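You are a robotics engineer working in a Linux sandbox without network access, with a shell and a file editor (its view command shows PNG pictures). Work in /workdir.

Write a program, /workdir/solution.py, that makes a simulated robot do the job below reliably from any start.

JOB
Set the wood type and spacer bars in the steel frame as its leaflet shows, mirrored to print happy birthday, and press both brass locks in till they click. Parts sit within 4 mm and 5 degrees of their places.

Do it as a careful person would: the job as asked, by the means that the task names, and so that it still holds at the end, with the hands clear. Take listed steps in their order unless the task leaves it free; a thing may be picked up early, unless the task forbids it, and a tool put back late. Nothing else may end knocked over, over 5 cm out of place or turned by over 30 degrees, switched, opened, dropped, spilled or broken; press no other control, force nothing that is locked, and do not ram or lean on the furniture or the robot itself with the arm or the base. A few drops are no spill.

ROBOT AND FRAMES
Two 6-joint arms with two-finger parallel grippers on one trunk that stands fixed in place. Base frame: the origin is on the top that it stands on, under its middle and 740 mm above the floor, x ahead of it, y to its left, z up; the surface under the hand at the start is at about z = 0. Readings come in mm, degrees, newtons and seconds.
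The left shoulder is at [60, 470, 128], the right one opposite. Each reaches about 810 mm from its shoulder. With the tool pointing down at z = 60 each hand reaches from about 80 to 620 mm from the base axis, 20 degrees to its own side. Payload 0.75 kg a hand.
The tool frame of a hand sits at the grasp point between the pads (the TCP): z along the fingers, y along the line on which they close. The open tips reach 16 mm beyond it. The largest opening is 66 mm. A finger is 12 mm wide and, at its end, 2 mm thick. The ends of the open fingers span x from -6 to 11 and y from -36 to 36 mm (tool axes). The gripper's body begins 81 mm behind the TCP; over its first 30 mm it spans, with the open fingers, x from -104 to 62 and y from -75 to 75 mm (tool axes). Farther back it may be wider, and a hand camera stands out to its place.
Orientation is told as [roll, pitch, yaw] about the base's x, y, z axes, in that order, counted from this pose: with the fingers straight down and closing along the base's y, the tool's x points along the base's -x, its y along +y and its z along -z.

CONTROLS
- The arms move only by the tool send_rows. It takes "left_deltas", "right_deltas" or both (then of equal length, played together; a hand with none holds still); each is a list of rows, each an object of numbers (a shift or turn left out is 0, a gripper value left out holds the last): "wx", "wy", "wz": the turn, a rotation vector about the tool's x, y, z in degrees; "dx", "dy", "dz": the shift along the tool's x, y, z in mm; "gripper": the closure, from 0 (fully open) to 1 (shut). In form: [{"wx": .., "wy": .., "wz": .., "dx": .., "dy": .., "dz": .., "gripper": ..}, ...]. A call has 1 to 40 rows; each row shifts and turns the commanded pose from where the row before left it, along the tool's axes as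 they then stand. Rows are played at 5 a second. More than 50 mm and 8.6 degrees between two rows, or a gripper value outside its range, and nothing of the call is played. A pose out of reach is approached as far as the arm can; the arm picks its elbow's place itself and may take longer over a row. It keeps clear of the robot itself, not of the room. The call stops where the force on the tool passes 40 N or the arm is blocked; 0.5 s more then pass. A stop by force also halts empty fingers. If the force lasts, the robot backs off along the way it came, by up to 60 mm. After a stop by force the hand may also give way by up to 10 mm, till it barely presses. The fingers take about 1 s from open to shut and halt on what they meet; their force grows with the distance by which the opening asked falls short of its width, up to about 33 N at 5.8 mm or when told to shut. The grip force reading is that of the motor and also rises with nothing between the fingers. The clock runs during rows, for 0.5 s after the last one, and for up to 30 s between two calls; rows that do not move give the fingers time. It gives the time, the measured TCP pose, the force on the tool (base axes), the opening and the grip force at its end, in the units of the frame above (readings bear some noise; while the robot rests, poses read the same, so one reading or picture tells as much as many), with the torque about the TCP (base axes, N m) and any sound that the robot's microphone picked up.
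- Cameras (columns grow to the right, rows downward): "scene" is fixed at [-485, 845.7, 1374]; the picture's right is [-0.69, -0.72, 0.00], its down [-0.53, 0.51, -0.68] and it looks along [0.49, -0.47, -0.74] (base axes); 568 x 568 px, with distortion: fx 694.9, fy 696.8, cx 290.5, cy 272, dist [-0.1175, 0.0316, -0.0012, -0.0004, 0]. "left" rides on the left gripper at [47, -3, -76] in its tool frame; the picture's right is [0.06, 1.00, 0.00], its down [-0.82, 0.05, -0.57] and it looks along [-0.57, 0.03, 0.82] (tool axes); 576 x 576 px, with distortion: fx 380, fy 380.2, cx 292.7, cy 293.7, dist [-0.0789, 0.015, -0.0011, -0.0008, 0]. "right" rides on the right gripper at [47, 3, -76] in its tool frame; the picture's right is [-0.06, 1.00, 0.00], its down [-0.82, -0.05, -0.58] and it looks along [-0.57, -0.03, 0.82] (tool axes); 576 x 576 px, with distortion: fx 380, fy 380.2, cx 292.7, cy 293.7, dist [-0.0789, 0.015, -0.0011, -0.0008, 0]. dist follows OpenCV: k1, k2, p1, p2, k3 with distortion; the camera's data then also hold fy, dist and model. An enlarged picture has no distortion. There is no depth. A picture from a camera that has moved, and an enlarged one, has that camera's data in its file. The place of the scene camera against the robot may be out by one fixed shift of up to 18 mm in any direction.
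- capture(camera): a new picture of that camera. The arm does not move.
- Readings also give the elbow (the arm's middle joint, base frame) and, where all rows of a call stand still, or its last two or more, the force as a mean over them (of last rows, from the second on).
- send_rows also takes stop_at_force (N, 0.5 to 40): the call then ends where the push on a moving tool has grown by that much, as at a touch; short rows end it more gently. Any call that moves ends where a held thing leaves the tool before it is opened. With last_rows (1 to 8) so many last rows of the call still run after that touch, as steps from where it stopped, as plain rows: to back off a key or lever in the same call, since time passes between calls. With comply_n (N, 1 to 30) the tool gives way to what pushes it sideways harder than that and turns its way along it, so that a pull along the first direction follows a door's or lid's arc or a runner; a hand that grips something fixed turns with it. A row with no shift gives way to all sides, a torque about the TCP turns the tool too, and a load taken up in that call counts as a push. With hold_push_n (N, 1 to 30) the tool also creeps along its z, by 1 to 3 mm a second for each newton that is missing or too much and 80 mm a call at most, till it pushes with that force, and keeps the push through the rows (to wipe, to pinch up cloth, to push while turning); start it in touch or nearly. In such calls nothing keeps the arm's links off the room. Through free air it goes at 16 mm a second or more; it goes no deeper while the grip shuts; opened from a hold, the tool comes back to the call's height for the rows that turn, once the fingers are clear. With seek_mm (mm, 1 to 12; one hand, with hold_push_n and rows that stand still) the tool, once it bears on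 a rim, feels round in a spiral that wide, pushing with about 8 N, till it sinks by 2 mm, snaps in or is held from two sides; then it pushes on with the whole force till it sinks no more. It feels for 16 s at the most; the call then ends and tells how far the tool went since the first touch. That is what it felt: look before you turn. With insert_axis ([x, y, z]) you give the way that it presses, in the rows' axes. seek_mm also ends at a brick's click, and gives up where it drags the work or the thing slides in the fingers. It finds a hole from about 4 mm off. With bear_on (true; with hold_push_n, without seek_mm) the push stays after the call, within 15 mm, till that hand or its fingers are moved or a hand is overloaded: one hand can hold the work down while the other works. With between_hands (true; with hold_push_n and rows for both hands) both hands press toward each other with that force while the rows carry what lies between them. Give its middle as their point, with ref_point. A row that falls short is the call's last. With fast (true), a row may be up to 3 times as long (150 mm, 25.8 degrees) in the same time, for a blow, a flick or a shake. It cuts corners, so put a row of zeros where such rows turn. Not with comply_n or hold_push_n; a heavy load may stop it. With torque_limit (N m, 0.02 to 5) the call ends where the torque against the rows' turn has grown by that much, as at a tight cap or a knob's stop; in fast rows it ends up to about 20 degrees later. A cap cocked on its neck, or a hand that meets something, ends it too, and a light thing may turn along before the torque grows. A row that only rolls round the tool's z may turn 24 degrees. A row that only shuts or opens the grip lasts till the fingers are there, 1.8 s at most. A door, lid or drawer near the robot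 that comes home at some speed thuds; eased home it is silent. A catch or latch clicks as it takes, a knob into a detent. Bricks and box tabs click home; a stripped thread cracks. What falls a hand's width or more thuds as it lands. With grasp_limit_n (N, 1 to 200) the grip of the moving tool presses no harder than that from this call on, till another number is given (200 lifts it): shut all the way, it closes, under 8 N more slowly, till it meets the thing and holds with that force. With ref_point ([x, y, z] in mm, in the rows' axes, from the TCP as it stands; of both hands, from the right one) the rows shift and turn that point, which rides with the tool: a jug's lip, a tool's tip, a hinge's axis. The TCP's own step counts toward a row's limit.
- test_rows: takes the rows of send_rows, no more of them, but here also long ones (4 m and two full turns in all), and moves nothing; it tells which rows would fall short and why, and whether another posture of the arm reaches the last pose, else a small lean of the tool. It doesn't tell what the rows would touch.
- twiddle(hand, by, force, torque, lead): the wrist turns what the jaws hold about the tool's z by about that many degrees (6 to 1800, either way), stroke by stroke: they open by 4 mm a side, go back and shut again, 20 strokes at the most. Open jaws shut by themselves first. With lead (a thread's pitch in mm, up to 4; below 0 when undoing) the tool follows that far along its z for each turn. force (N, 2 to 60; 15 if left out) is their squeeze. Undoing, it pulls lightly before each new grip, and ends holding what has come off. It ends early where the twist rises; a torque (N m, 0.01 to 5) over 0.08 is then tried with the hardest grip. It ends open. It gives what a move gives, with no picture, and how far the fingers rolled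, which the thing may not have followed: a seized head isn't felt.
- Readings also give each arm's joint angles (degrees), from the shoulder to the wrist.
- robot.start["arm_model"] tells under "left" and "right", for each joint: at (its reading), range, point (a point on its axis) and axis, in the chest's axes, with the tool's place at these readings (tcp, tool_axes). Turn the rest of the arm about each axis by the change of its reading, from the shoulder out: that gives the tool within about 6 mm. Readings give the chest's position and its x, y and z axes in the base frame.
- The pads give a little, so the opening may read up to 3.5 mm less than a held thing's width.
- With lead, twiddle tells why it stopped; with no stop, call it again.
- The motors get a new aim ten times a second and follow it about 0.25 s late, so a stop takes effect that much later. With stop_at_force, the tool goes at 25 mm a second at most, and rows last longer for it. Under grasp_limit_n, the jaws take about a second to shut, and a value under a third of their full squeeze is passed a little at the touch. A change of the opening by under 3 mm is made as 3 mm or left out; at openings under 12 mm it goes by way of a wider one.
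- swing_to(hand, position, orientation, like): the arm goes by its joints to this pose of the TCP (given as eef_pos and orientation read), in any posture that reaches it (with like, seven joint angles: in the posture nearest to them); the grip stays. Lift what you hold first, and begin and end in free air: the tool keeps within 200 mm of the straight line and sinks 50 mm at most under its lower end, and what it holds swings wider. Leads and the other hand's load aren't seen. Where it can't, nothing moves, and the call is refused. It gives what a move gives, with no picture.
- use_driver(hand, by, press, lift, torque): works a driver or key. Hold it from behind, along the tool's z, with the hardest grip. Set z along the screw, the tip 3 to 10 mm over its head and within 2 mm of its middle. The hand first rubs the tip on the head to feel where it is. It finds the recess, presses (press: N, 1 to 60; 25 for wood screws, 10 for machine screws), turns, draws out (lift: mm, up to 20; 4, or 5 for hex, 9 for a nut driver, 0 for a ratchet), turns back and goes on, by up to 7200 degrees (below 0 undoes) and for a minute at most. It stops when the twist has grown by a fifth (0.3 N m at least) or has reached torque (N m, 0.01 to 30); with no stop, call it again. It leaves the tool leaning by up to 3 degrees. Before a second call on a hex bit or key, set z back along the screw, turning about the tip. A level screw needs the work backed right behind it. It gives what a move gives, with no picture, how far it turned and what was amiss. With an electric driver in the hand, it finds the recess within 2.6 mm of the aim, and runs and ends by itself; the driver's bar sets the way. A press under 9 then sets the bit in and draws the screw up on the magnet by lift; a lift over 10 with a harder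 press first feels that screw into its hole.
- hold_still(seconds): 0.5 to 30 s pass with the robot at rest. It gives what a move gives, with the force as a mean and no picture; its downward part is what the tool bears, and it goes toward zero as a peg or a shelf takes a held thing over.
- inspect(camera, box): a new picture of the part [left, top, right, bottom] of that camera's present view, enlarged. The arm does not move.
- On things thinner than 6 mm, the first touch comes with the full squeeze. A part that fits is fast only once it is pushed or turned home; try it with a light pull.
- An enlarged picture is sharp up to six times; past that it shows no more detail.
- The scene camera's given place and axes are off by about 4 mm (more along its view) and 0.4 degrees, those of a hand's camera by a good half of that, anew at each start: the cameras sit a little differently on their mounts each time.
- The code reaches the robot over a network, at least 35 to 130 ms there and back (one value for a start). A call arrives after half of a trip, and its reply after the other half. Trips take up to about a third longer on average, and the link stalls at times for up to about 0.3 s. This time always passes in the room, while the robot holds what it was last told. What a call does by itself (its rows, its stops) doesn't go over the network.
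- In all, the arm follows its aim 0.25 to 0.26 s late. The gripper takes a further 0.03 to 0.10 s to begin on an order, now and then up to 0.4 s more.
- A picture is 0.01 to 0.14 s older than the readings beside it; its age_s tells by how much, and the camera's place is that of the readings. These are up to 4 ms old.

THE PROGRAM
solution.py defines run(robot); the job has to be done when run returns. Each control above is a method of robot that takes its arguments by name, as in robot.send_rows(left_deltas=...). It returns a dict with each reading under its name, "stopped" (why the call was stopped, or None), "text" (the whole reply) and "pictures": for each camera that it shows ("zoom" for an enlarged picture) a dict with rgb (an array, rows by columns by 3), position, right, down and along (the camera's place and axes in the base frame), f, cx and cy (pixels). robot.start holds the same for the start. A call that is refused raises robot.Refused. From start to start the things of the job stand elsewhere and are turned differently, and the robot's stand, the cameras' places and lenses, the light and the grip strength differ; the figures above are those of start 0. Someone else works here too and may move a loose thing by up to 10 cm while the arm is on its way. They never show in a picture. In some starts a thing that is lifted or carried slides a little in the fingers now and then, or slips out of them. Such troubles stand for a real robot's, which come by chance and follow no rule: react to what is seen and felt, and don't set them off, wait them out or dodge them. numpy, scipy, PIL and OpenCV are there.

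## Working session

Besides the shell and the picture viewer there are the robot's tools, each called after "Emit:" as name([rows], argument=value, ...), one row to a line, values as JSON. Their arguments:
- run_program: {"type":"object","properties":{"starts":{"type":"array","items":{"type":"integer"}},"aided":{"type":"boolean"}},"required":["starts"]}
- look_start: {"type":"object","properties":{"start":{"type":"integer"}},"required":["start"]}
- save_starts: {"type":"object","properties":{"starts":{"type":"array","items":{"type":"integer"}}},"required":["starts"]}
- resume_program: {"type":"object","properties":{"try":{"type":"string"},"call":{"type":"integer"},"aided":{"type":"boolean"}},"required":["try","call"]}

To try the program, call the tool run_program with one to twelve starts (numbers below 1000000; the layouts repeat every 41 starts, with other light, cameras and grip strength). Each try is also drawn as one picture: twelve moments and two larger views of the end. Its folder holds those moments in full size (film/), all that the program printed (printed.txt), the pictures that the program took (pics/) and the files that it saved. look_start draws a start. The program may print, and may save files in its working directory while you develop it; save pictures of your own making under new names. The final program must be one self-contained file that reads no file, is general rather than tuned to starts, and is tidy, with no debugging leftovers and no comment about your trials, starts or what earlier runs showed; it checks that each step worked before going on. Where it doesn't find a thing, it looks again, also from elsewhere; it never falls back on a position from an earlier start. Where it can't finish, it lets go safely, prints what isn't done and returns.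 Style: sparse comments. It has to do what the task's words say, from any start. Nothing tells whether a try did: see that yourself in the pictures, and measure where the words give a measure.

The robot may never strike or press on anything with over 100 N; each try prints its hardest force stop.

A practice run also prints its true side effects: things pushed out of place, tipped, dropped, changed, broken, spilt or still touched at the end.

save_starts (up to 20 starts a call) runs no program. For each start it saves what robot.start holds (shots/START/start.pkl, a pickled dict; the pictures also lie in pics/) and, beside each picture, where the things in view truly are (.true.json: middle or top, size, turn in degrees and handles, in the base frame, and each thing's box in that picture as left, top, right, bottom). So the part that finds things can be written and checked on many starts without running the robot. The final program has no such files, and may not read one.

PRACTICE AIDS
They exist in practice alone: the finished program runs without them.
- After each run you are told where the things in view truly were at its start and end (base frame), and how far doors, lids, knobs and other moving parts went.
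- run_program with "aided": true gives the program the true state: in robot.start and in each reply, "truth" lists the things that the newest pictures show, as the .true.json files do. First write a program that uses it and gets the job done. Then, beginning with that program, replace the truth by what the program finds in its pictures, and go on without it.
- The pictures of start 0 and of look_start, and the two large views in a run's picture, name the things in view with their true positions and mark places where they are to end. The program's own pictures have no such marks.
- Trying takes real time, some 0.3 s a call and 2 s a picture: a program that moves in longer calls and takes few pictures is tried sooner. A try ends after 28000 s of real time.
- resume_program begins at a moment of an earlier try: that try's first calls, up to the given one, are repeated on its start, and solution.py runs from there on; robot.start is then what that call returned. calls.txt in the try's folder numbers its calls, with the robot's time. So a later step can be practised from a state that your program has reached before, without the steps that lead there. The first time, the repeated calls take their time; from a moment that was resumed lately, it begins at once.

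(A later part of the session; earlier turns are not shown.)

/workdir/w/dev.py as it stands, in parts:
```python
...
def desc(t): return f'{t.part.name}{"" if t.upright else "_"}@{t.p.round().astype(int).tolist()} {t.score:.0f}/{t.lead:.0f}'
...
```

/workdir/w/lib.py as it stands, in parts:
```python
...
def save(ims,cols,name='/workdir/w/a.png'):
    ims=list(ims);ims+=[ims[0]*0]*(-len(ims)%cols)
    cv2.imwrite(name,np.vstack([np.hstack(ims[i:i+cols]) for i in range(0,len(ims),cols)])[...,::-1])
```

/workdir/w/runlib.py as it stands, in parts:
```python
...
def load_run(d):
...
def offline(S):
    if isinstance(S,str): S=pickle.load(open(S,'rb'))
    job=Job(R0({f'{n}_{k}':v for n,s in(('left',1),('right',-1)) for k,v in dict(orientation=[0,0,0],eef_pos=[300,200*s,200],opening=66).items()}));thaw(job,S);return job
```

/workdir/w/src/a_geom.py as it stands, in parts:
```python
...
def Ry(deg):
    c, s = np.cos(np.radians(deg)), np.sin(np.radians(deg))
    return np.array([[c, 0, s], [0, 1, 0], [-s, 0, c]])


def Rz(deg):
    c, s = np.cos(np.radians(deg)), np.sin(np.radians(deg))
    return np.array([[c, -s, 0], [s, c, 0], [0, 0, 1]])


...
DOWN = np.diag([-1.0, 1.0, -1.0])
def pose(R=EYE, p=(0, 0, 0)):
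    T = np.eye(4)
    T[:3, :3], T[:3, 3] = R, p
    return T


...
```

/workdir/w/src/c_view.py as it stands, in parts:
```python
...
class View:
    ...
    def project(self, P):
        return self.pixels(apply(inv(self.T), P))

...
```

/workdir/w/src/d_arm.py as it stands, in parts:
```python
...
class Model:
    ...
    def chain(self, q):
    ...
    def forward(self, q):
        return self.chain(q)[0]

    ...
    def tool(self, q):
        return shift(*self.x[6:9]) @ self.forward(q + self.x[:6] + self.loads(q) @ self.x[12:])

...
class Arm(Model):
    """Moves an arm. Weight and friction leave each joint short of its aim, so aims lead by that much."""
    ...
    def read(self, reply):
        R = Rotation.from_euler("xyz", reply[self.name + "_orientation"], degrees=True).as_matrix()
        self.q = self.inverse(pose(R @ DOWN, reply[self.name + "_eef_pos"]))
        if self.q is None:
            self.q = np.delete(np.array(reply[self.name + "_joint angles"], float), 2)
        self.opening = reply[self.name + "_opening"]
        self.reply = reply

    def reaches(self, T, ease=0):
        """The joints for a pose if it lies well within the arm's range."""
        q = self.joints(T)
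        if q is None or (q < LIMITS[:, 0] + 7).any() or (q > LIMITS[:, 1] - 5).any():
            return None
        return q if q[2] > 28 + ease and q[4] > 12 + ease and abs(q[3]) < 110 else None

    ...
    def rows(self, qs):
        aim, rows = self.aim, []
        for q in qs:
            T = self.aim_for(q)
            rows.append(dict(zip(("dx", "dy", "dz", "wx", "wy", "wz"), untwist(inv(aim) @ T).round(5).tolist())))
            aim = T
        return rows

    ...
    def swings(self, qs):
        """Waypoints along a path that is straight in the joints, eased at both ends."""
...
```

```bash
cd /workdir; cat w/src/f_fetch.py w/src/g_job.py
```

```text
def above(T, height):
    return shift(z=height) @ T


def pad_at(R, point):
    """The tool pose with axes R that has the middle of its pads' ends at a point."""
    return pose(R, point) @ shift(-3.8, 0, -11)


def leaning(side, tilt):
    """Tool axes that close along x and lean to the arm's own side, with the camera looking down."""
    return Rz(90 * side) @ Ry(tilt) @ DOWN


class Grasp:
    def __init__(self, arm, thing, T, G, opening):
        self.arm, self.thing, self.part, self.G, self.opening, self.rest = arm, thing, thing.part, G, opening, None
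        self.T = T @ G
        self.width = 2 * np.abs(G[:3, 1]) @ thing.part.half


class Fetcher(Bench):
    """Gets a part into a hand the way it has to be held, setting it down and turning it first where needed."""

    def opening_for(self, arm, T, width, obstacles, least):
        if arm.reaches(T) is None or arm.reaches(above(T, 60)) is None:
            return None
        for gap in (16, 11, 7):
            opening = min(width + gap, 66)
            if all(obstacles.room(above(T, z), opening) > least for z in (0, 14, 35)):
                return opening
        return None

    def direct_grasps(self, thing, place, obstacles, least=0.8):
        part, options = thing.part, []
        for arm, flip, tilt in itertools.product(self.arms, (0, 180)[:1 + part.twofold], (25, 18, 32, 10)):
            if part.kind == "bar":
                pads = [(abs(y - 30) / 4, (0, arm.side * y, 4.5)) for y in (30, 42, 18)]
            else:
                pads = [(3 * k, (0, 0, part.half[2] - depth)) for k, depth in enumerate((4.8, 2.8))]
            for cost, pad in pads:
                G = pad_at(leaning(arm.side, tilt), pad)
                T = thing.T @ pose(Rz(flip))
                q = arm.reaches(T @ G)
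                if q is not None:
                    cost += abs(tilt - 25) / 3 + abs(q[3]) / 25 + abs(q[5]) / 100 - arm.side * thing.p[1] / 40 - (arm is self.active)
                    options.append((cost, arm, T, G))
        for _, arm, T, G in sorted(options, key=lambda o: o[0]):
            if all(arm.reaches(place @ shift(y=-12 * arm.side, z=z) @ G, 8) is not None for z in (0, 60)):
                opening = self.opening_for(arm, T @ G, 2 * part.half[0], obstacles, least)
                if opening:
                    yield Grasp(arm, thing, T, G, opening)

    def other_grasps(self, thing, obstacles, flips, least=0.8):
        """Grasps for moving a part, each with the part's axis that is to point up afterwards."""
        part, k = thing.part, np.abs(thing.T[2, :3]).argmax()
        up, options = EYE[k] * np.sign(thing.T[2, k]), []
        for axis, s in itertools.product(range(3), (-1, 1)):
            if axis == k or part.half[axis] > 26:
                continue
            y = s * EYE[axis]
            x = np.cross(y, -up)
            turns = [(new, tilt) for new, tilts in ((x, (-50, -55, -45)), (-x, (40, 35, 45))) for tilt in tilts if new[2] > up[2]]
            for new, tilt in turns if flips else [(up, t) for t in (0, 15, -15, 30, -30, -45)]:
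                slides = (0, -25, 25, -50, 50) if part.kind == "bar" else (0,)
                for arm, lift, slide in itertools.product(self.arms, (0, 3, 6), slides):
                    height = np.abs(up) @ part.half
                    pad = up * (max(9.5 - height if flips else height - 6, 0) + lift) + x * slide
                    if pad @ up > height - (1 if flips else -1):
                        continue
                    G = pad_at(np.column_stack([x, y, -up]) @ Ry(tilt), pad)
                    q = arm.reaches(thing.T @ G)
                    if q is not None:
                        cost = lift + abs(slide) / 5 + abs(q[3]) / 25 - arm.side * thing.p[1] / 40 + 2 * (axis > 0)
                        options.append((cost + (abs(tilt + 5) - 45 if flips else abs(tilt)) ** 2 / 100, arm, G, new))
        for _, arm, G, new in sorted(options, key=lambda o: o[0]):
            opening = self.opening_for(arm, thing.T @ G, 2 * np.abs(G[:3, 1]) @ part.bulk[1], obstacles, least)
            if opening:
                yield Grasp(arm, thing, thing.T, G, opening), new

    def resting_places(self, grasp, up, obstacles):
        """Free places and turns on the slab where a grasp can leave its part with the given axis up."""
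        arm, part = grasp.arm, grasp.thing.part
        R = next(R for R in RESTS.values() if (R @ up)[2] > 0.9)
        x0, x1, y0, y1 = self.slab
        spots = grid(np.arange(x0 + 35, x1 - 60, 25), np.arange(y0 + 35, y1 - 30, 25), (SLAB + 45,))
        clutter = Obstacles([t.box for t in self.things if t is not grasp.thing] + moved(self.frame, FRAME.solids))
        free = clutter.gaps(spots - (0, 0, 32)).min(0)
        cost = norm(spots[:, :2] - (290, 170 * arm.side), axis=1) / 6 - np.minimum(free, 75)
        used = []
        for spot in spots[np.argsort(cost)]:
            if len(used) < 10 and all(norm(spot - u) > 55 for u in used):
                used.append(spot)
                poses = [pose(Rz(a) @ R, (*spot[:2], SLAB + part.drop(R))) for a in range(0, 360, 15)]
                joints = [(arm.reaches(T @ grasp.G, 3), T) for T in poses]
                for _, T in sorted([(abs(q[3]) + abs(q[5]) / 5, T) for q, T in joints if q is not None], key=lambda c: c[0]):
                    if clutter.clearance(apply(T, part.rim[0])) > 15 and self.opening_for(arm, T @ grasp.G, grasp.width, obstacles, 0.8):
                        yield T

    def plan(self, thing, place):
        obstacles = self.obstacles(thing)
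        for least in (0.8, -1.5, -5):
            if thing.upright:
                for grasp in self.direct_grasps(thing, place, obstacles, least):
                    if self.allowed(grasp):
                        return grasp
            for flips in (False,) if thing.upright else (True, False):
                for grasp, up in itertools.islice(filter(lambda g: self.allowed(g[0]), self.other_grasps(thing, obstacles, flips, least)), 5):
                    for T in itertools.islice(self.resting_places(grasp, up, obstacles), 40):
                        later = Thing(thing.part, T)
                        follow = self.direct_grasps(later, place, obstacles) if later.upright else self.other_grasps(later, obstacles, True)
                        if next(follow, None):
                            grasp.rest = T
                            return grasp
        return None

    def allowed(self, grasp):
        """Asks the robot about grasps near its own body."""
        arm, p = grasp.arm, grasp.T[:3, 3]
        if p[0] > 190 and norm(p[:2] - arm.shoulder[:2]) > 215:
            return True
        self.use(arm)
        return self.route(arm, above(grasp.T, 60), 66, [above(grasp.T, z) for z in (30, 0)]) is not None

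    def choose(self, name):
        """The thing to go for next: the part itself, or else whatever may turn out to be it."""
        part = PARTS[name]

        def rank(t):
            if t.part is part and (t.upright or part.kind != "block"):
                return 3 - t.tries + (t.score > 85) + t.close + min(t.score, 999) / 1000
            if t.part.kind == part.kind == "block" and not t.upright:
                return 2.5 - t.tries - abs(t.part.half[1] - part.half[1]) / 100 + (t.score > 85)
            return -9 if t.close else 1.5 - t.tries - t.sure - t.score / 1000

        best = max(self.things, key=rank, default=None)
        return best if best and rank(best) > 0.5 else None

    def inspect(self, thing, grasp):
        """Looks closely at a thing, and returns what lies there now."""
        view = None
        if thing.upright and grasp and grasp.T[2, 2] < -0.7 and grasp.T[2, 0] > -0.1 and not thing.tries:
            self.travel(grasp.arm, above(grasp.T, 60), 66)
            view = grasp.arm.view()
        else:
            arm = grasp.arm if grasp else self.nearest_arm(thing.p)
            far = 200 if thing.part.kind == "bar" else 160
            toward = EYE[2] + 0.35 * thing.tries * Rz(130 * thing.tries)[:, 0]
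            if not thing.upright:
                face = thing.T[:3, 2]
                sides = [toward + 0.75 * s * face for s in (1, -1)]
                toward = min(sides, key=lambda d: next(self.outlooks(arm, thing.p, far, d), (99,))[0] - 4 * d @ face)
            view = self.look(arm, thing.p, far, toward)
        if view is None:
            thing.tries += 1
            return None
        found = self.notice(view, thing.p, 140 if thing.part.kind == "bar" else 100, thing)
        seen = next((t for t in found if t.overlaps(thing)), None)
        if seen:
            seen.tries, seen.close = thing.tries, True
        elif thing in self.things:
            thing.tries += 1
        else:
            self.search_near(thing.p)
        return seen

    def search_near(self, p):
        view = self.look(self.nearest_arm(p), np.array([p[0], p[1], 20.0]), 290)
        if view:
            self.notice(view, p, 200)

    def pick(self, grasp):
        arm, thing = grasp.arm, grasp.thing
        thing.tries, thing.close = thing.tries + 1, False
        if arm is not self.active or norm(untwist(inv(arm.T) @ above(grasp.T, 60)) / (2, 2, 2, 1, 1, 1)) > 12:
            self.travel(arm, above(grasp.T, 60), grasp.opening)
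        arm.settle([above(grasp.T, 45), grasp.opening, above(grasp.T, 17)])
        arm.glide([grasp.T, 0], 6, touching=True)
        if abs(arm.opening - grasp.width + 1) > 4:
            arm.glide([grasp.opening, above(grasp.T, 60)], 12)
            return False
        self.things.remove(thing)
        arm.held = grasp
        arm.glide([above(grasp.T, 60)], 12)
        return True

    def check_grip(self, arm, view):
        """Fits the held part, which may have slid between the pads. Returns its box."""
        part, A = arm.held.part, np.kron(np.eye(2), arm.held.G[:3, :3])
        cov = A @ doubt(3, 0.7, 3, 1.5, 4, 1.5) @ A.T
        pads = moved(view.tool, [span(-4, 12, s * (arm.opening / 2 + 1), s * (arm.opening / 2 + 9), -30, 16) for s in (-1, 1)])
        bare = view.unmasked()
        fit = track(bare, part, view.tool @ inv(arm.held.G), cov, pads)
        if fit.quality < 0.62:
            slid = [view.tool @ shift(z=11) @ pose(Ry(a), (x, 0, z - 11)) @ inv(arm.held.G)
                    for x, z, a in grid(range(-8, 9, 4), range(-4, 13, 4), range(-24, 25, 8))]
            fits = [bare.fit(part, T, cov, (8, 5, 3, 2, 1.5, 1), pads) for T in slid]
            fit = max([fit] + [f for f in fits if f.quality > fit.quality + 0.1], key=lambda f: f.match.sum())
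        if fit.quality > 0.4:
            arm.held.G = inv(fit.T) @ view.tool
        arm.held.quality = fit.quality
        return Thing(part, view.tool @ inv(arm.held.G)).box

    def let_go(self, arm, gap):
        arm.held, here = None, arm.T
        arm.glide([min(arm.opening + gap, 66), above(here, 24), 66, above(here, 55)], 8)

    def set_down(self, arm, T):
        part = arm.held.part
        self.travel(arm, above(T @ arm.held.G, 40))
        self.check_grip(arm, arm.view())
        arm.settle([above(T @ arm.held.G, 12)], 3)
        arm.glide([above(T @ arm.held.G, -3)], 4, touching=True)
        self.things.append(Thing(part, T, 100))
        self.let_go(arm, 12)

    def fetch(self, name, place):
        searches = 0
        for _ in range(30):
            thing = self.choose(name)
            if thing is None:
                searches += 1
                if searches > 2:
                    break
                for arm in self.arms:
                    for view in self.survey_views(arm, searches):
                        self.notice(view, view.eye, 250)
                continue
            wanted = thing.part.name == name or thing.part.kind == PARTS[name].kind and not thing.upright
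            seen = self.inspect(thing, self.plan(thing, place) if wanted else None)
            if seen is None or not (seen.part.name == name or seen.part.kind == PARTS[name].kind and not seen.upright):
                continue
            grasp = self.plan(seen, place) if seen.lead > 6 or seen.tries > 1 else None
            if grasp is None:
                seen.tries += 1
            elif self.pick(grasp):
                if grasp.rest is None:
                    return grasp.arm
                self.set_down(grasp.arm, grasp.rest)
        raise Failure(f"no {name} could be found and taken")


SETBACK = 10.0


def slots():
    """The leaflet's parts in order, with their poses in the frame; each row starts from the -y wall."""
    out, x = [], FAR
    for names in (["bar"], ROWS[0][::-1], ["bar"], ROWS[1][::-1], ["bar"]):
        y = -81.0 - (len(names) > 1)
        for part in (PARTS[name] for name in names):
            out.append(Thing(part, shift(x - part.half[0], y + part.half[1], FLOOR + part.half[2])))
            y += 2 * part.half[1]
        x -= 2 * part.half[0]
    lock = PARTS["lock"]
    return out + [Thing(lock, shift((NEAR + TEETH) / 2, s * np.mean(NOTCH), FLOOR + lock.half[2])) for s in (-1, 1)]


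SLOTS = slots()


class Job(Fetcher):
    def sight(self, arm):
        """A picture over the frame. Returns it with the frame's pose as this hand sees it, and updates the grip."""
        view = arm.view()
        others = self.set_parts() + ([self.check_grip(arm, view)] if arm.held else [])
        A = adjoint(inv(self.frame) @ view.T)
        fit = track(view, FRAME, self.frame, A @ arm.camera_doubt(arm.q) @ A.T + doubt(2, 2, 0.1, 0.01, 0.01, 0.7), others)
        if fit.quality < 0.45:
            raise Mishap("the frame is not where it was")
        self.frame = level(fit.T, SLAB)
        return view, fit.T

    def measure(self, view, F, thing):
        """Fits a part that was set in the frame, and tells whether it stands flat on the floor."""
        others = [Thing(t.part, F @ t.T).box for t in self.placed if t is not thing] + moved(F, FRAME.solids)
        flat = level(thing.T, FLOOR + thing.part.half[2])
        seated = track(view, thing.part, F @ flat, doubt(2, 2, 0.2, 0.3, 0.3, 3), others)
        free = view.fit(thing.part, seated.T, doubt(3, 3, 4, 5, 5, 3), (5, 3, 2, 1.5, 1), others)
        thing.T, thing.quality = inv(F) @ seated.T, seated.quality
        self.trace(thing.T @ inv(SLOTS[self.placed.index(thing)].T), f"{thing.part.name} {seated.quality:.2f} n{len(seated.match)} free {free.quality:.2f} {untwist(inv(seated.T) @ free.T)}")

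    def put(self, arm, P, ways, free_height=26):
        """Takes the held part along poses given as (x, y, z, roll) from P: the first in free air, the rest by touch."""
        part = arm.held.part

        def hand(F, x, y, z, roll):
            return F @ P @ pose(Rx(roll), (x, y, z)) @ arm.held.G

        x, y, z, roll = ways[0]
        self.travel(arm, hand(self.frame, x, y, max(z, free_height) + 14, roll))
        view, F = self.sight(arm)
        arm.settle([hand(F, x, y, max(z, free_height), roll)])
        for way in ways:
            arm.glide([hand(F, *way)], 6 if way is ways[0] else 3, touching=True)
            T = inv(F) @ arm.T @ inv(arm.held.G)
            self.trace(inv(P) @ T, way)
            if T[2, 3] > P[2, 3] + max(way[2], 0) + 5.5:
                raise Mishap(f"the {part.name} does not go down")
        thing = Thing(part, pose(EYE, (T[0, 3], T[1, 3], P[2, 3])))
        self.placed.append(thing)
        self.let_go(arm, 7)
        self.measure(*self.sight(arm), thing)
        return thing

    def trace(self, T, note):
        pass

    def push(self, things):
        """Pushes set parts forward to their places with the tips of the shut fingers."""

        def tip(F, arm, thing, x, z=0, lean=18):
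            height = FLOOR + (6 if thing.part.kind == "bar" else 13) + z
            return F @ pose(Rx(-20 * arm.side) @ Ry(-lean) @ DOWN, (x - thing.part.half[0], thing.p[1], height)) @ shift(1.5, 0, -16)

        def able(arm, thing):
            return all(arm.reaches(tip(self.frame, arm, thing, thing.p[0] + 15, z, 0), 5) is not None for z in (0, 65))

        todo = list(things)
        while todo:
            arm = max(self.arms, key=lambda a: (able(a, todo[0]), sum(able(a, t) for t in todo), a is self.active))
            look = tip(self.frame, arm, todo[0], todo[0].p[0], 65, 0)
            self.travel(arm, look, 66)
            _, F = self.sight(arm)
            arm.settle([0, tip(F, arm, todo[0], todo[0].p[0] - 6, 22)], 3)
            path = []
            while todo and (not path or able(arm, todo[0])):
                thing = todo.pop(0)
                start, home = tip(F, arm, thing, thing.p[0] - 6), SLOTS[self.placed.index(thing)].p[0]
                path.append(start)
                for beyond in (3.5, 6.5):
                    arm.glide(path + [tip(F, arm, thing, home + beyond)], 4, touching=True)
                    path = []
                    self.trace(pose(EYE, (arm.T - tip(F, arm, thing, home))[:3, 3]), f"push {beyond} {arm.reply[arm.name + '_wrist_force']}")
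                    if (arm.T - tip(F, arm, thing, home))[:3, 3] @ F[:3, 0] > 0:
                        break
                thing.T = shift(home - thing.p[0]) @ thing.T
                path = [start]
            arm.glide([start, shift(z=25) @ start, 66], 8)
        self.travel(arm, tip(self.frame, arm, Thing(thing.part, shift(y=10 * arm.side)), thing.p[0], 90, 0), 66)
        view, F = self.sight(arm)
        for thing in things:
            self.measure(view, F, thing)

    def close_up(self):
        """Pushes the parts set last, and those ahead of them, against the far wall."""
        n = len(self.placed)
        front = [t for t, slot in zip(self.placed, SLOTS) if slot.p[0] == SLOTS[n - 1].p[0]]
        for _ in range(3):
            behind = [t for t in front if t.p[0] < SLOTS[self.placed.index(t)].p[0] - 1.5]
            if not behind:
                break
            for t, slot in zip(self.placed[:-len(front)], SLOTS):
                t.T = shift(slot.p[0] - t.p[0]) @ t.T
            self.push(behind[::-1])

    def set_block(self, arm, slot):
        first, last = slot.p[1] - slot.part.half[1] < -80, slot.p[1] + slot.part.half[1] > 78
        gap = 0 if first else float(np.clip(self.placed[-1].p[1] - SLOTS[len(self.placed) - 1].p[1], 0, 8))
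        if last:
            ways = [(0, 5 + gap, 14, 0), (0, -3, 14, 0), (0, -1.5, -2.5, 0)]
        else:
            ways = [(0, 6 + gap, 2.5, 0), (0, -3, 2, 0), (0, -2, -2.5, 0)]
        self.put(arm, shift(-SETBACK) @ slot.T, ways)

    def set_bar(self, arm, slot):
        s = arm.side
        if slot.p[0] < -30:
            self.put(arm, slot.T, [(-4, 3 * s, 30, 8 * s), (-4, 4 * s, 24, 8 * s), (1.5, 4 * s, 24, 8 * s), (1, 4 * s, 14, 8 * s), (1, -2.5 * s, 14, 8 * s)], 38)
        else:
            x = min([FAR] + [t.p[0] - t.part.half[0] for t in self.placed]) - SETBACK - slot.part.half[0]
            self.put(arm, shift(x, 0, slot.p[2]), [(0, 4 * s, 10, 5 * s), (0, -4 * s, 9.5, 5 * s), (0, -2 * s, -2, 0)], 32)

    def set_lock(self, arm, slot):
        s = arm.side
        self.put(arm, slot.T, [(-2, 3 * s, 18, 0), (1, 0, 12, 0), (1, 0, 6, 0)], 22)

    def advance(self):
        slot = SLOTS[len(self.placed)]
        if self.placed and (self.placed[-1].part.kind == "bar" or slot.part.kind == "bar" and slot.p[0] < -30):
            self.close_up()
        arm = self.fetch(slot.part.name, self.frame @ slot.T)
        dict(block=self.set_block, bar=self.set_bar, lock=self.set_lock)[slot.part.kind](arm, slot)
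```

```bash
cd /workdir/w; cat dev.py runlib.py lib.py ed.py build.py mont.py; cat cfg.py; ls ../runs
```

```text
import pickle,copyreg,time,os,sys,traceback
np.set_printoptions(precision=1,suppress=True,linewidth=200)
def _part(n): return PARTS[n]
class Spy:
    def __init__(s,r): s.r=r;s.n=0;s.Refused=r.Refused;s.start=r.start;s.t=r.start.get('t',0)
    def __getattr__(s,k):
        f=getattr(s.r,k)
        def g(**kw):
            s.n+=1;out=f(**kw);s.t=out.get('t',s.t)
            if out.get('stopped'): print('  STOP',s.n,out['stopped'])
            for key in out:
                if 'sound' in key or 'hear' in key: print('  SOUND',s.n,key,out[key])
            return out
        return g
def freeze(job):
    def th(t): return None if t is None else {**t.__dict__,'part':t.part.name}
    d={k:v for k,v in job.__dict__.items() if k not in('robot','arms','things','placed','active')}
    return dict(d=d,things=[th(t) for t in job.things],placed=[th(t) for t in job.placed],active=job.active and job.active.name,
      arms=[{**{k:v for k,v in a.__dict__.items() if k not in('robot','reply')},'held':a.held and dict(part=a.held.part.name,G=a.held.G,width=a.held.width,rest=a.held.rest),'lost':th(getattr(a,'lost',None))} for a in job.arms])
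def thaw(job,S):
    def th(d):
        if d is None: return None
        t=Thing(PARTS[d['part']],d['T']);t.__dict__.update({k:v for k,v in d.items() if k!='part'});return t
    job.__dict__.update(S['d']);job.things=[th(d) for d in S['things']];job.placed=[th(d) for d in S['placed']]
    for a,d in zip(job.arms,S['arms']): 
        a.__dict__.update(d);a.lost=th(d.get('lost'));h=d['held']
        if h: a.held=Grasp(a,Thing(PARTS[h['part']],np.eye(4)),np.eye(4),h.get('G',h.get('T')),66);a.held.rest=h.get('rest')
    job.active=next((a for a in job.arms if a.name==S['active']),None)
VIEWS={};MOVES=[]
def desc(t): return f'{t.part.name}{"" if t.upright else "_"}@{t.p.round().astype(int).tolist()} {t.score:.0f}/{t.lead:.0f}'
def instrument(job,spy):
    def wrap(cls,name,post):
        f=getattr(cls,name)
        def g(self,*a,**k):
            out=f(self,*a,**k);post(self,out,*a,**k);return out
        setattr(cls,name,g)
    def pv(arm,v): VIEWS[spy.n]=dict(T=v.T,tool=v.tool,op=arm.opening,arm=arm.name,state=freeze(job));v.n=spy.n
    wrap(Arm,'view',pv)
    f0=Arm.follow
    def fo(arm,qs,*a,**k):
        g0,a0=arm.goal,arm.q;out=f0(arm,qs,*a,**k);MOVES.append((spy.n,arm.name,g0,a0,np.array(qs),arm.q,k.get('touching',False),arm.held is not None));return out
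    Arm.follow=fo
    wrap(Job,'inspect',lambda j,o,t,g:print(f'  [{spy.n}] inspect',desc(t),'->',o and desc(o)))
    wrap(Job,'pick',lambda j,o,g:print(f'  [{spy.n}] pick',g.arm.name,o,'open %.1f/%.1f'%(g.arm.opening,g.width),'tilt %.0f'%np.degrees(np.arcsin(g.T[2,0])),'q',g.arm.q.round(),'' if g.rest is None else f'rest {g.rest[:3,3]}'))
    wrap(Job,'sight',lambda j,o,a:print(f'  [{spy.n}] sight F',untwist(o[1]),a.held and f'G {untwist(inv(pose(leaning(a.side,25)))@pose(a.held.G[:3,:3]))[3:]} pad {apply(a.held.G,(3.8,0,11))} q{a.held.quality:.2f}'))
    Job.trace=lambda j,T,note:print('     ',untwist(T),note if not isinstance(note,float) else round(note,2))
def run(robot):
    spy=Spy(robot);job=Job(spy);instrument(job,spy)
    try:
        if RESUME:
            S=pickle.load(open(RESUME,'rb'));thaw(job,S);spy.n=S['n']
            if 'adrift' not in S['arms'][0]:
                for a in job.arms: a.aim=a.aim_for(a.q);a.adrift=True
        else:
            job.explore();print('frame',untwist(job.frame));print('slab',np.array(job.slab),[desc(t) for t in job.things],'cpu %.0f'%time.process_time())
        while True:
            i=len(job.placed)
            pickle.dump({**freeze(job),'n':spy.n},open(f'state{i}.pkl','wb'))
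            print('== step',i,'call',spy.n,'t',spy.t,'cpu %.0f'%time.process_time())
            if i>=min(len(SLOTS),UNTIL): break
            job.advance()
        if EXTRA: EXTRA(job,spy)
    except Exception: traceback.print_exc(file=sys.stdout)
    finally: pickle.dump(dict(views=VIEWS,moves=MOVES),open('dev.pkl','wb'))
exec(open('/workdir/w/lib.py').read())
import pickle,json,glob,os
from PIL import Image
class R0:
    Refused=Exception
    def __init__(s,start): s.start=start
def load_run(d):
    D=pickle.load(open(d+'/dev.pkl','rb'))
    files=sorted([f for f in glob.glob(d+'/pics/*.png') if not os.path.basename(f).startswith('000_')],key=lambda f:int(os.path.basename(f).split('_')[0]))
    files=files[len(files)-len(D['views']):]
    out={}
    for (n,v),f in zip(sorted(D['views'].items()),files):
        j=json.load(open(f[:-3]+'json'));j['rgb']=np.array(Image.open(f).convert('RGB'))
        V=View(j,v['T']);V.tool=v['tool'];V.open=V.free.copy();V.state=v['state'];V.file=f;V.op=v['op'];V.arm=v['arm']
        for P in finger_points(v['op'],1.0): V.cover(V.free,apply(V.tool,P))
        out[n]=V
    return out,D['moves']
_d=open('/workdir/w/dev.py').read()
exec(_d[_d.index('def freeze'):_d.index('VIEWS=')]);exec(_d[_d.index('def desc'):_d.index('def instrument')])
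def offline(S):
    if isinstance(S,str): S=pickle.load(open(S,'rb'))
    job=Job(R0({f'{n}_{k}':v for n,s in(('left',1),('right',-1)) for k,v in dict(orientation=[0,0,0],eef_pos=[300,200*s,200],opening=66).items()}));thaw(job,S);return job
import glob,pickle,sys,time,json
for f in sorted(glob.glob('/workdir/w/src/*.py')): exec(compile(open(f).read(),f,'exec'))
np.set_printoptions(precision=2,suppress=True,linewidth=200)
def jts(r,h): return np.delete(np.array(r[h+'_joint angles']),2)
def draw(view,shape,T,im,fit=None,col=(0,255,0)):
    seen=fit.seen if fit else ~hidden(shape.P,apply(inv(T),view.eye),shape.solids)
    k=im.shape[0]/576
    for i,(u,v) in enumerate(view.project(apply(T,shape.P[seen]))):
        m=fit.match[i] if fit else 1
        if abs(u)<2000 and abs(v)<2000: cv2.circle(im,(round((u+.5)*k-.5),round((v+.5)*k-.5)),1,(255*(1-m),255*m,0) if fit else col,-1)
def save(ims,cols,name='/workdir/w/a.png'):
    ims=list(ims);ims+=[ims[0]*0]*(-len(ims)%cols)
    cv2.imwrite(name,np.vstack([np.hstack(ims[i:i+cols]) for i in range(0,len(ims),cols)])[...,::-1])
def sub(f,a,b,n=1):
    f='/workdir/w/'+f;s=open(f).read(); assert s.count(a)==n,(f,a,s.count(a)); open(f,'w').write(s.replace(a,b))
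def between(f,a,b,new):
    f='/workdir/w/'+f;s=open(f).read(); i=s.index(a); j=s.index(b,i) if b else len(s); open(f,'w').write(s[:i]+new+s[j:])
import glob,sys
s=''.join(open(f).read() for f in sorted(glob.glob('/workdir/w/src/*.py')))
for f in sys.argv[1:]: s+='\n'+open(f).read()
open('/workdir/solution.py','w').write(s)
import sys,cv2,numpy as np
# mont.py out cols size files...
out,cols,size=sys.argv[1],int(sys.argv[2]),int(sys.argv[3])
ims=[]
for f in sys.argv[4:]:
    im=cv2.imread(f); s=size/max(im.shape[:2]); im=cv2.resize(im,None,fx=s,fy=s,interpolation=cv2.INTER_AREA if s<1 else cv2.INTER_CUBIC)
    c=np.zeros((size,size,3),np.uint8); c[:im.shape[0],:im.shape[1]]=im[:size,:size]
    cv2.putText(c,f.split('/')[-1][:-4],(3,14),0,.45,(0,255,255),1)
    ims.append(c)
while len(ims)%cols: ims.append(np.zeros_like(ims[0]))
cv2.imwrite(out,np.vstack([np.hstack(ims[i:i+cols]) for i in range(0,len(ims),cols)]))
RESUME='/workdir/runs/015_start0/state14.pkl';UNTIL=19;EXTRA=None
002_start1
005_start0
006_start0
007_start0
007_start7
008_start0
009_start0
010_start0
010_start1
010_start11
010_start13
010_start18
010_start22
010_start23
010_start3
010_start30
010_start33
010_start5
010_start9
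011_start0
012_start0
013_start0
014_start0
015_start0
016_start0
017_start0
```

```bash
cd /workdir; tail -40 runs/017_start0/printed.txt; ls runs/017_start0/pics | tail -30; tail -30 runs/017_start0/calls.txt
```

```text
      [-1.7  0.6 -0.  -0.  -0.1  0.8] I 0.80 n48 free 0.82 [ 0.2 -0.2 -0.5 -0.7 -0.6 -0.4]
      [-0.3 -0.2  0.  -0.  -0.1 -0.4] B 0.72 n85 free 0.78 [-0.3  0.2  1.5 -0.3 -0.8  0.2]
  [452] inspect bar@[327, 406, 7] 315/126 -> None
  [456] inspect bar@[327, 406, 7] 315/126 -> None
  [458] inspect bar@[502, 290, 17] 535/214 -> bar@[502, 289, 16] 550/220
  [463] pick left True open 15.9/17.0 tilt 26 q [ 8. 19. 95. 27. 61. 99.] 
  [465] sight F [324.2  -2.7   8.9   0.   -0.   -0.4] G [-0.2  0.4  0.1] pad [ 0.3 28.7  1.9] q0.79
      [-4.7  2.7 29.4  8.1  0.1  0.1] (-4, 3, 30, 8)
      [-4.5  4.  23.9  7.9  0.1 -0.1] (-4, 4, 24, 8)
      [-0.7  4.7 22.9  8.   0.1 -0.1] (1.5, 4, 24, 8)
      [-0.9  3.  14.4  8.   0.1 -0.2] (1, 4, 14, 8)
      [-0.5  0.2 14.6  8.2  0.3 -0.1] (1, -2.5, 14, 8)
  [473] sight F [324.2  -2.2   9.2   0.   -0.2  -0.3] None
      [-1.2  0.4 -0.  -0.  -0.   0.1] bar 0.74 n71 free 0.89 [ 0.1  2.1 -4.7 -0.3 -1.5 -0. ]
== step 18 call 473 t 1117.3 cpu 32
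  [476] inspect lock_@[375, -125, 13] 259/4 -> lock_@[374, -125, 14] 264/39
  [480] pick right True open 20.9/22.0 tilt 0 q [  48.   24.   84.    1.   72. -148.] rest [ 301.9 -191.9   15.5]
  [487] inspect lock_@[343, -351, 17] 253/2 -> lock_@[343, -349, 16] 224/35
  [491] pick right True open 43.9/45.0 tilt 39 q [ 38.  18. 103. -21.  92. -32.] rest [ 376.9 -241.9   20. ]
  [498] inspect lock_@[302, -192, 16] 100/0 -> lock_@[302, -192, 13] 287/20
  [502] pick right True open 43.9/45.0 tilt 0 q [ 50.   7. 108.   0.  64. -88.] rest [ 276.9 -191.9   15.5]
  [509] inspect lock@[378, -242, 19] 186/1 -> lock_@[379, -242, 18] 153/5
  [511] inspect lock_@[379, -242, 18] 153/5 -> lock_@[377, -242, 19] 162/6
  [513] inspect lock_@[277, -192, 16] 100/0 -> lock_@[277, -190, 15] 285/19
  [518] pick right True open 43.9/45.0 tilt 34 q [  63.  -10.  137.  -39.   29. -118.] rest [ 276.9 -191.9   20. ]
Traceback (most recent call last):
  File "solution.py", line 1591, in run
    job.advance()
    ~~~~~~~~~~~^^
  File "solution.py", line 1528, in advance
    arm = self.fetch(slot.part.name, self.frame @ slot.T)
  File "solution.py", line 1385, in fetch
    self.set_down(grasp.arm, grasp.rest)
    ~~~~~~~~~~~~~^^^^^^^^^^^^^^^^^^^^^^^
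  File "solution.py", line 1358, in set_down
    arm.settle([above(T @ arm.held.G, 12)], 3)
    ~~~~~~~~~~^^^^^^^^^^^^^^^^^^^^^^^^^^^^^^^^
  File "solution.py", line 868, in settle
    raise Mishap("something is in the hand's way")
<run_path>.Mishap: something is in the hand's way
509_left.json
509_left.png
511_left.json
511_left.png
513_left.json
513_left.png
521_left.json
521_left.png
529_left.json
529_left.png
532_right.json
532_right.png
538_right.json
538_right.png
544_right.json
544_right.png
550_right.json
550_right.png
555_right.json
555_right.png
561_right.json
561_right.png
567_right.json
567_right.png
569_right.json
569_right.png
571_right.json
571_right.png
578_right.json
578_right.png
494 1177.8 s send_rows
495 1179.8 s send_rows
496 1184.2 s send_rows
497 1187.4 s send_rows
498 1187.5 s capture
499 1194.8 s send_rows
500 1197.8 s send_rows
501 1200.9 s send_rows
502 1203.3 s send_rows
503 1206.7 s send_rows
504 1206.7 s capture
505 1208.8 s send_rows
506 1210.8 s send_rows
507 1215.6 s send_rows
508 1218.2 s send_rows
509 1218.3 s capture
510 1223.8 s send_rows
511 1223.8 s capture
512 1230.1 s send_rows
513 1230.1 s capture
514 1236.5 s send_rows
515 1239.5 s send_rows
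516 1240.9 s send_rows
517 1244.1 s send_rows
518 1246.4 s send_rows
519 1250.3 s send_rows
520 1250.3 s capture
521 1251.2 s send_rows
522 1252.6 s send_rows
523 1254.0 s send_rows
```

View /workdir/start0/pics/000_scene.png

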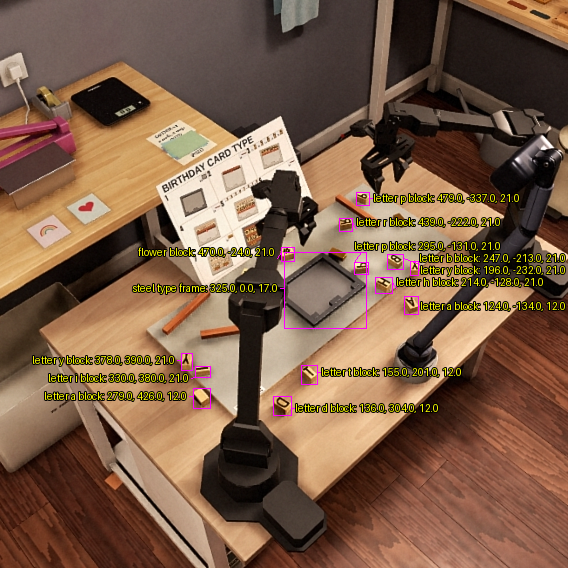

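```bash
cd /workdir/w; cat > t_lock.py <<'E'
exec(open('runlib.py').read())
V,M=load_run('../runs/017_start0')
ims=[]
for n,p in [(476,(374,-125,14)),(487,(343,-349,16)),(498,(302,-192,13)),(509,(379,-242,18)),(511,(377,-242,19)),(513,(277,-190,15))]:
    v=V[n];u=v.project(np.array(p,float)).astype(int)
    im=np.pad(v.rgb,((100,100),(100,100),(0,0)))[u[1]+20:u[1]+180,u[0]+20:u[0]+180]
    ims.append(cv2.resize(im,None,fx=3,fy=3,interpolation=cv2.INTER_CUBIC))
for n in (494,504,520):
    print([k for k in V])
    if n in V: ims.append(cv2.resize(V[n].rgb[200:560,110:470],(480,480),interpolation=cv2.INTER_CUBIC))
save(ims,3)
E
python3 t_lock.py | tail -1
```

```text
[363, 372, 377, 383, 389, 391, 398, 403, 409, 415, 418, 423, 429, 431, 449, 452, 454, 456, 458, 465, 473, 476, 482, 487, 493, 498, 504, 509, 511, 513, 520]
```

View /workdir/w/a.png

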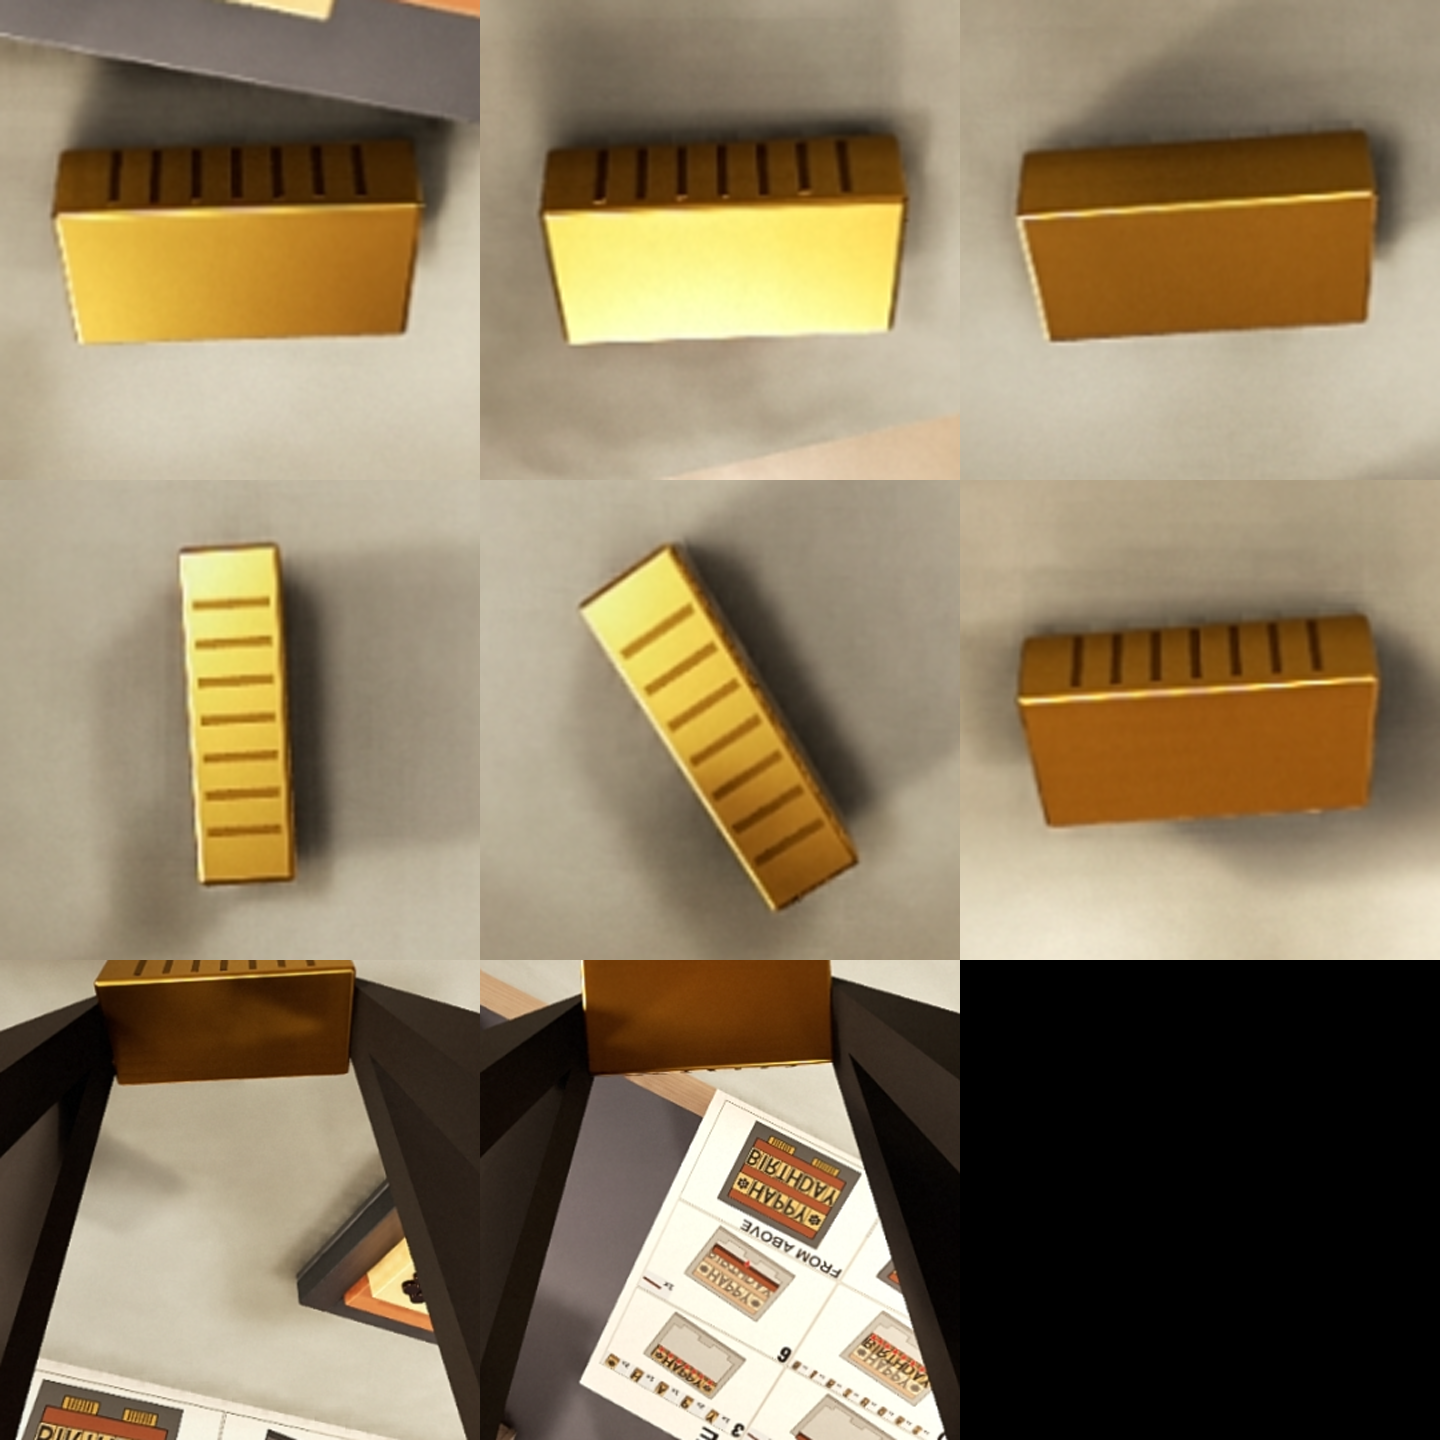

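```bash
cd /workdir/w; cat > t_x.py <<'E'
exec(open('runlib.py').read())
V,M=load_run('../runs/017_start0')
job=offline(V[520].state);arm=job.arms[1]
for m in M[-7:]:
    n,name,g0,a0,qs,q,touch,held=m
    print(n,name,'goal',qs[-1],'got',q,'T',arm.tool(qs[-1])[:3,3],arm.tool(q)[:3,3],'z',arm.tool(q)[:3,2],'read',arm.forward(q)[:3,3])
T,ax,pts=arm.chain(M[-1][5]);print(pts)
print([desc(t) for t in job.things])
E
python3 t_x.py; cd ../runs/017_start0; ls film; python3 ../../w/mont.py ../../w/a.png 2 700 $(ls film/* | tail -2) pics/578_right.png
```

```text
516 right goal [ 63.14  -3.18 140.93 -56.07  21.32 -99.26] got [ 63.25  -3.23 140.78 -55.92  21.45 -99.24] T [ 268.89 -195.03   42.36] [ 268.87 -194.08   43.33] z [ 0.49  0.28 -0.82] read [ 267.2 -193.3   44.7]
517 right goal [ 63.14  -0.   141.93 -65.68  19.33 -88.98] got [ 62.93   0.57 141.87 -66.1   19.2  -88.82] T [ 268.89 -195.03   25.36] [ 269.7  -195.75   22.47] z [ 0.49  0.28 -0.83] read [ 267.9 -195.2   23.8]
518 right goal [  63.14  -10.06  137.48  -39.61   28.25 -117.41] got [  62.9   -10.37  137.39  -39.32   28.55 -117.9 ] T [ 268.89 -195.03   85.36] [ 270.07 -196.24   87.21] z [ 0.49  0.28 -0.82] read [ 268.6 -195.1   88.6]
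519 right goal [ 79.55  18.78 114.7  -51.13  78.21 133.27] got [ 76.4   13.9  118.95 -48.85  68.81  86.11] T [ 268.35 -186.96   69.42] [ 272.97 -192.69   61.82] z [ 0.66 -0.32 -0.68] read [ 271.4 -192.5   61.9]
521 right goal [ 79.42  23.8  114.61 -52.53  76.96 137.93] got [ 76.41  13.92 118.9  -48.84  68.83  86.08] T [ 271.2  -187.47   41.73] [ 272.97 -192.5    61.92] z [ 0.66 -0.32 -0.68] read [ 271.4 -192.3   62. ]
522 right goal [ 79.42  23.8  114.61 -52.53  76.96 137.93] got [ 76.42  13.95 118.83 -48.82  68.87  86.05] T [ 271.2  -187.47   41.73] [ 272.97 -192.2    62.02] z [ 0.66 -0.32 -0.68] read [ 271.4 -192.    62.1]
523 right goal [ 79.42  23.8  114.61 -52.53  76.96 137.93] got [ 76.46  13.81 118.94 -48.87  68.8   86.14] T [ 271.2  -187.47   41.73] [ 272.77 -192.29   62.42] z [ 0.66 -0.31 -0.68] read [ 271.2 -192.1   62.5]
[[  60.   -470.    128.  ]
 [  60.   -470.    128.  ]
 [  90.3  -344.16  405.11]
 [ 141.87 -129.98  201.48]
 [ 141.87 -129.98  201.48]
 [ 141.87 -129.98  201.48]]
['lock_@[377, -242, 19] 162/6', 'lock@[143, 524, 11] 44/8']
00_794s.png
01_836s.png
02_882s.png
03_882s.png
04_929s.png
05_979s.png
06_1034s.png
07_1092s.png
08_1153s.png
09_1153s.png
10_1216s.png
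11_1254s.png
```

View /workdir/w/a.png

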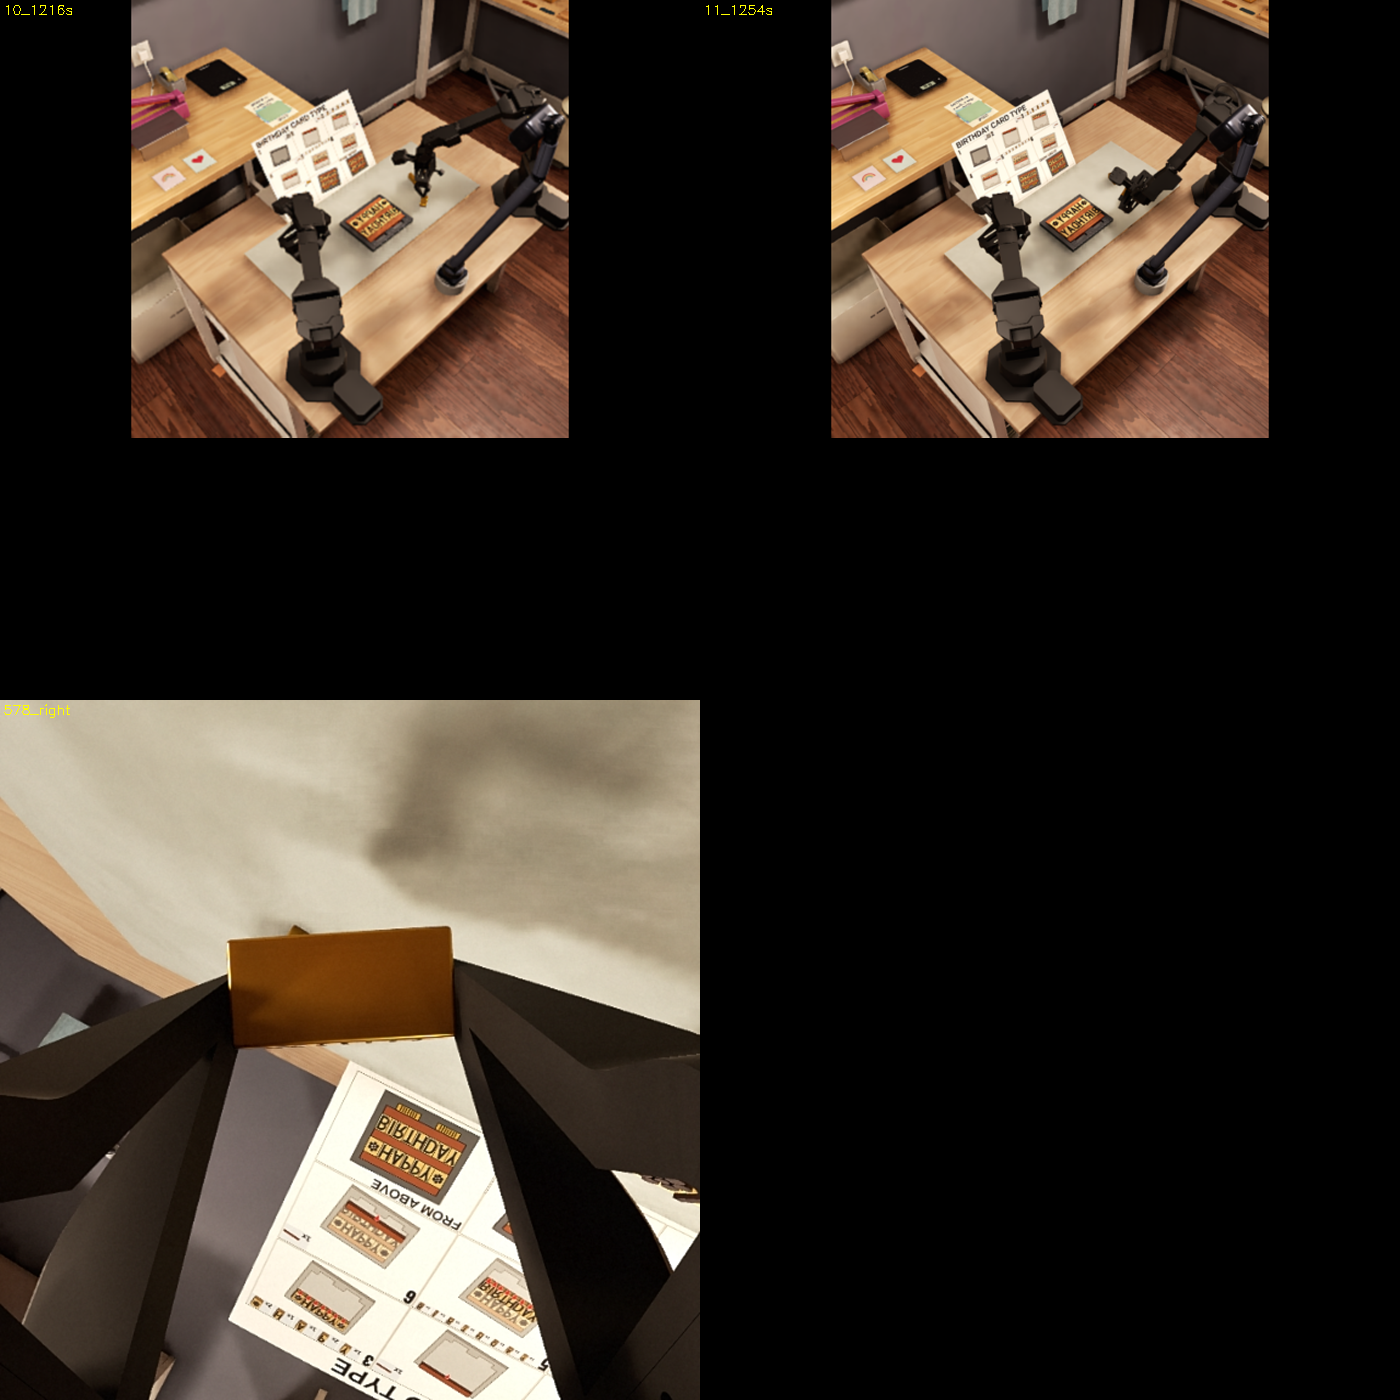

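```bash
cd /workdir/w; cat > probe.py <<'E'
import pickle
def run(robot):
    rng=np.random.default_rng(1);out=[]
    arm=Arm(robot,'right')
    def test(q):
        qs=arm.swings([q]);whole=qs[::len(qs)//30+1]+qs[-1:]
        return whole,robot.test_rows(right_deltas=arm.rows(whole))['text']
    for q in ([79.55,18.78,114.7,-51.13,78.21,133.27],[79.55,18.78,114.7,-51.13,78.21,0],[70,18.78,114.7,-51.13,78.21,133.27],[79.55,18.78,114.7,0,60,133.27]):
        print(q,test(np.array(q))[1])
    n=0
    while n<700:
        T=pose(Rz(rng.uniform(0,360))@Ry(rng.uniform(-55,45))@DOWN,(rng.uniform(20,520),rng.uniform(-520,80),rng.choice([20,60,120,220])))
        q=arm.reaches(T)
        if q is None: continue
        n+=1;out.append((q,*test(q)))
    pickle.dump(out,open('probe.pkl','wb'))
E
python3 build.py probe.py
```

```text
(no output)
```

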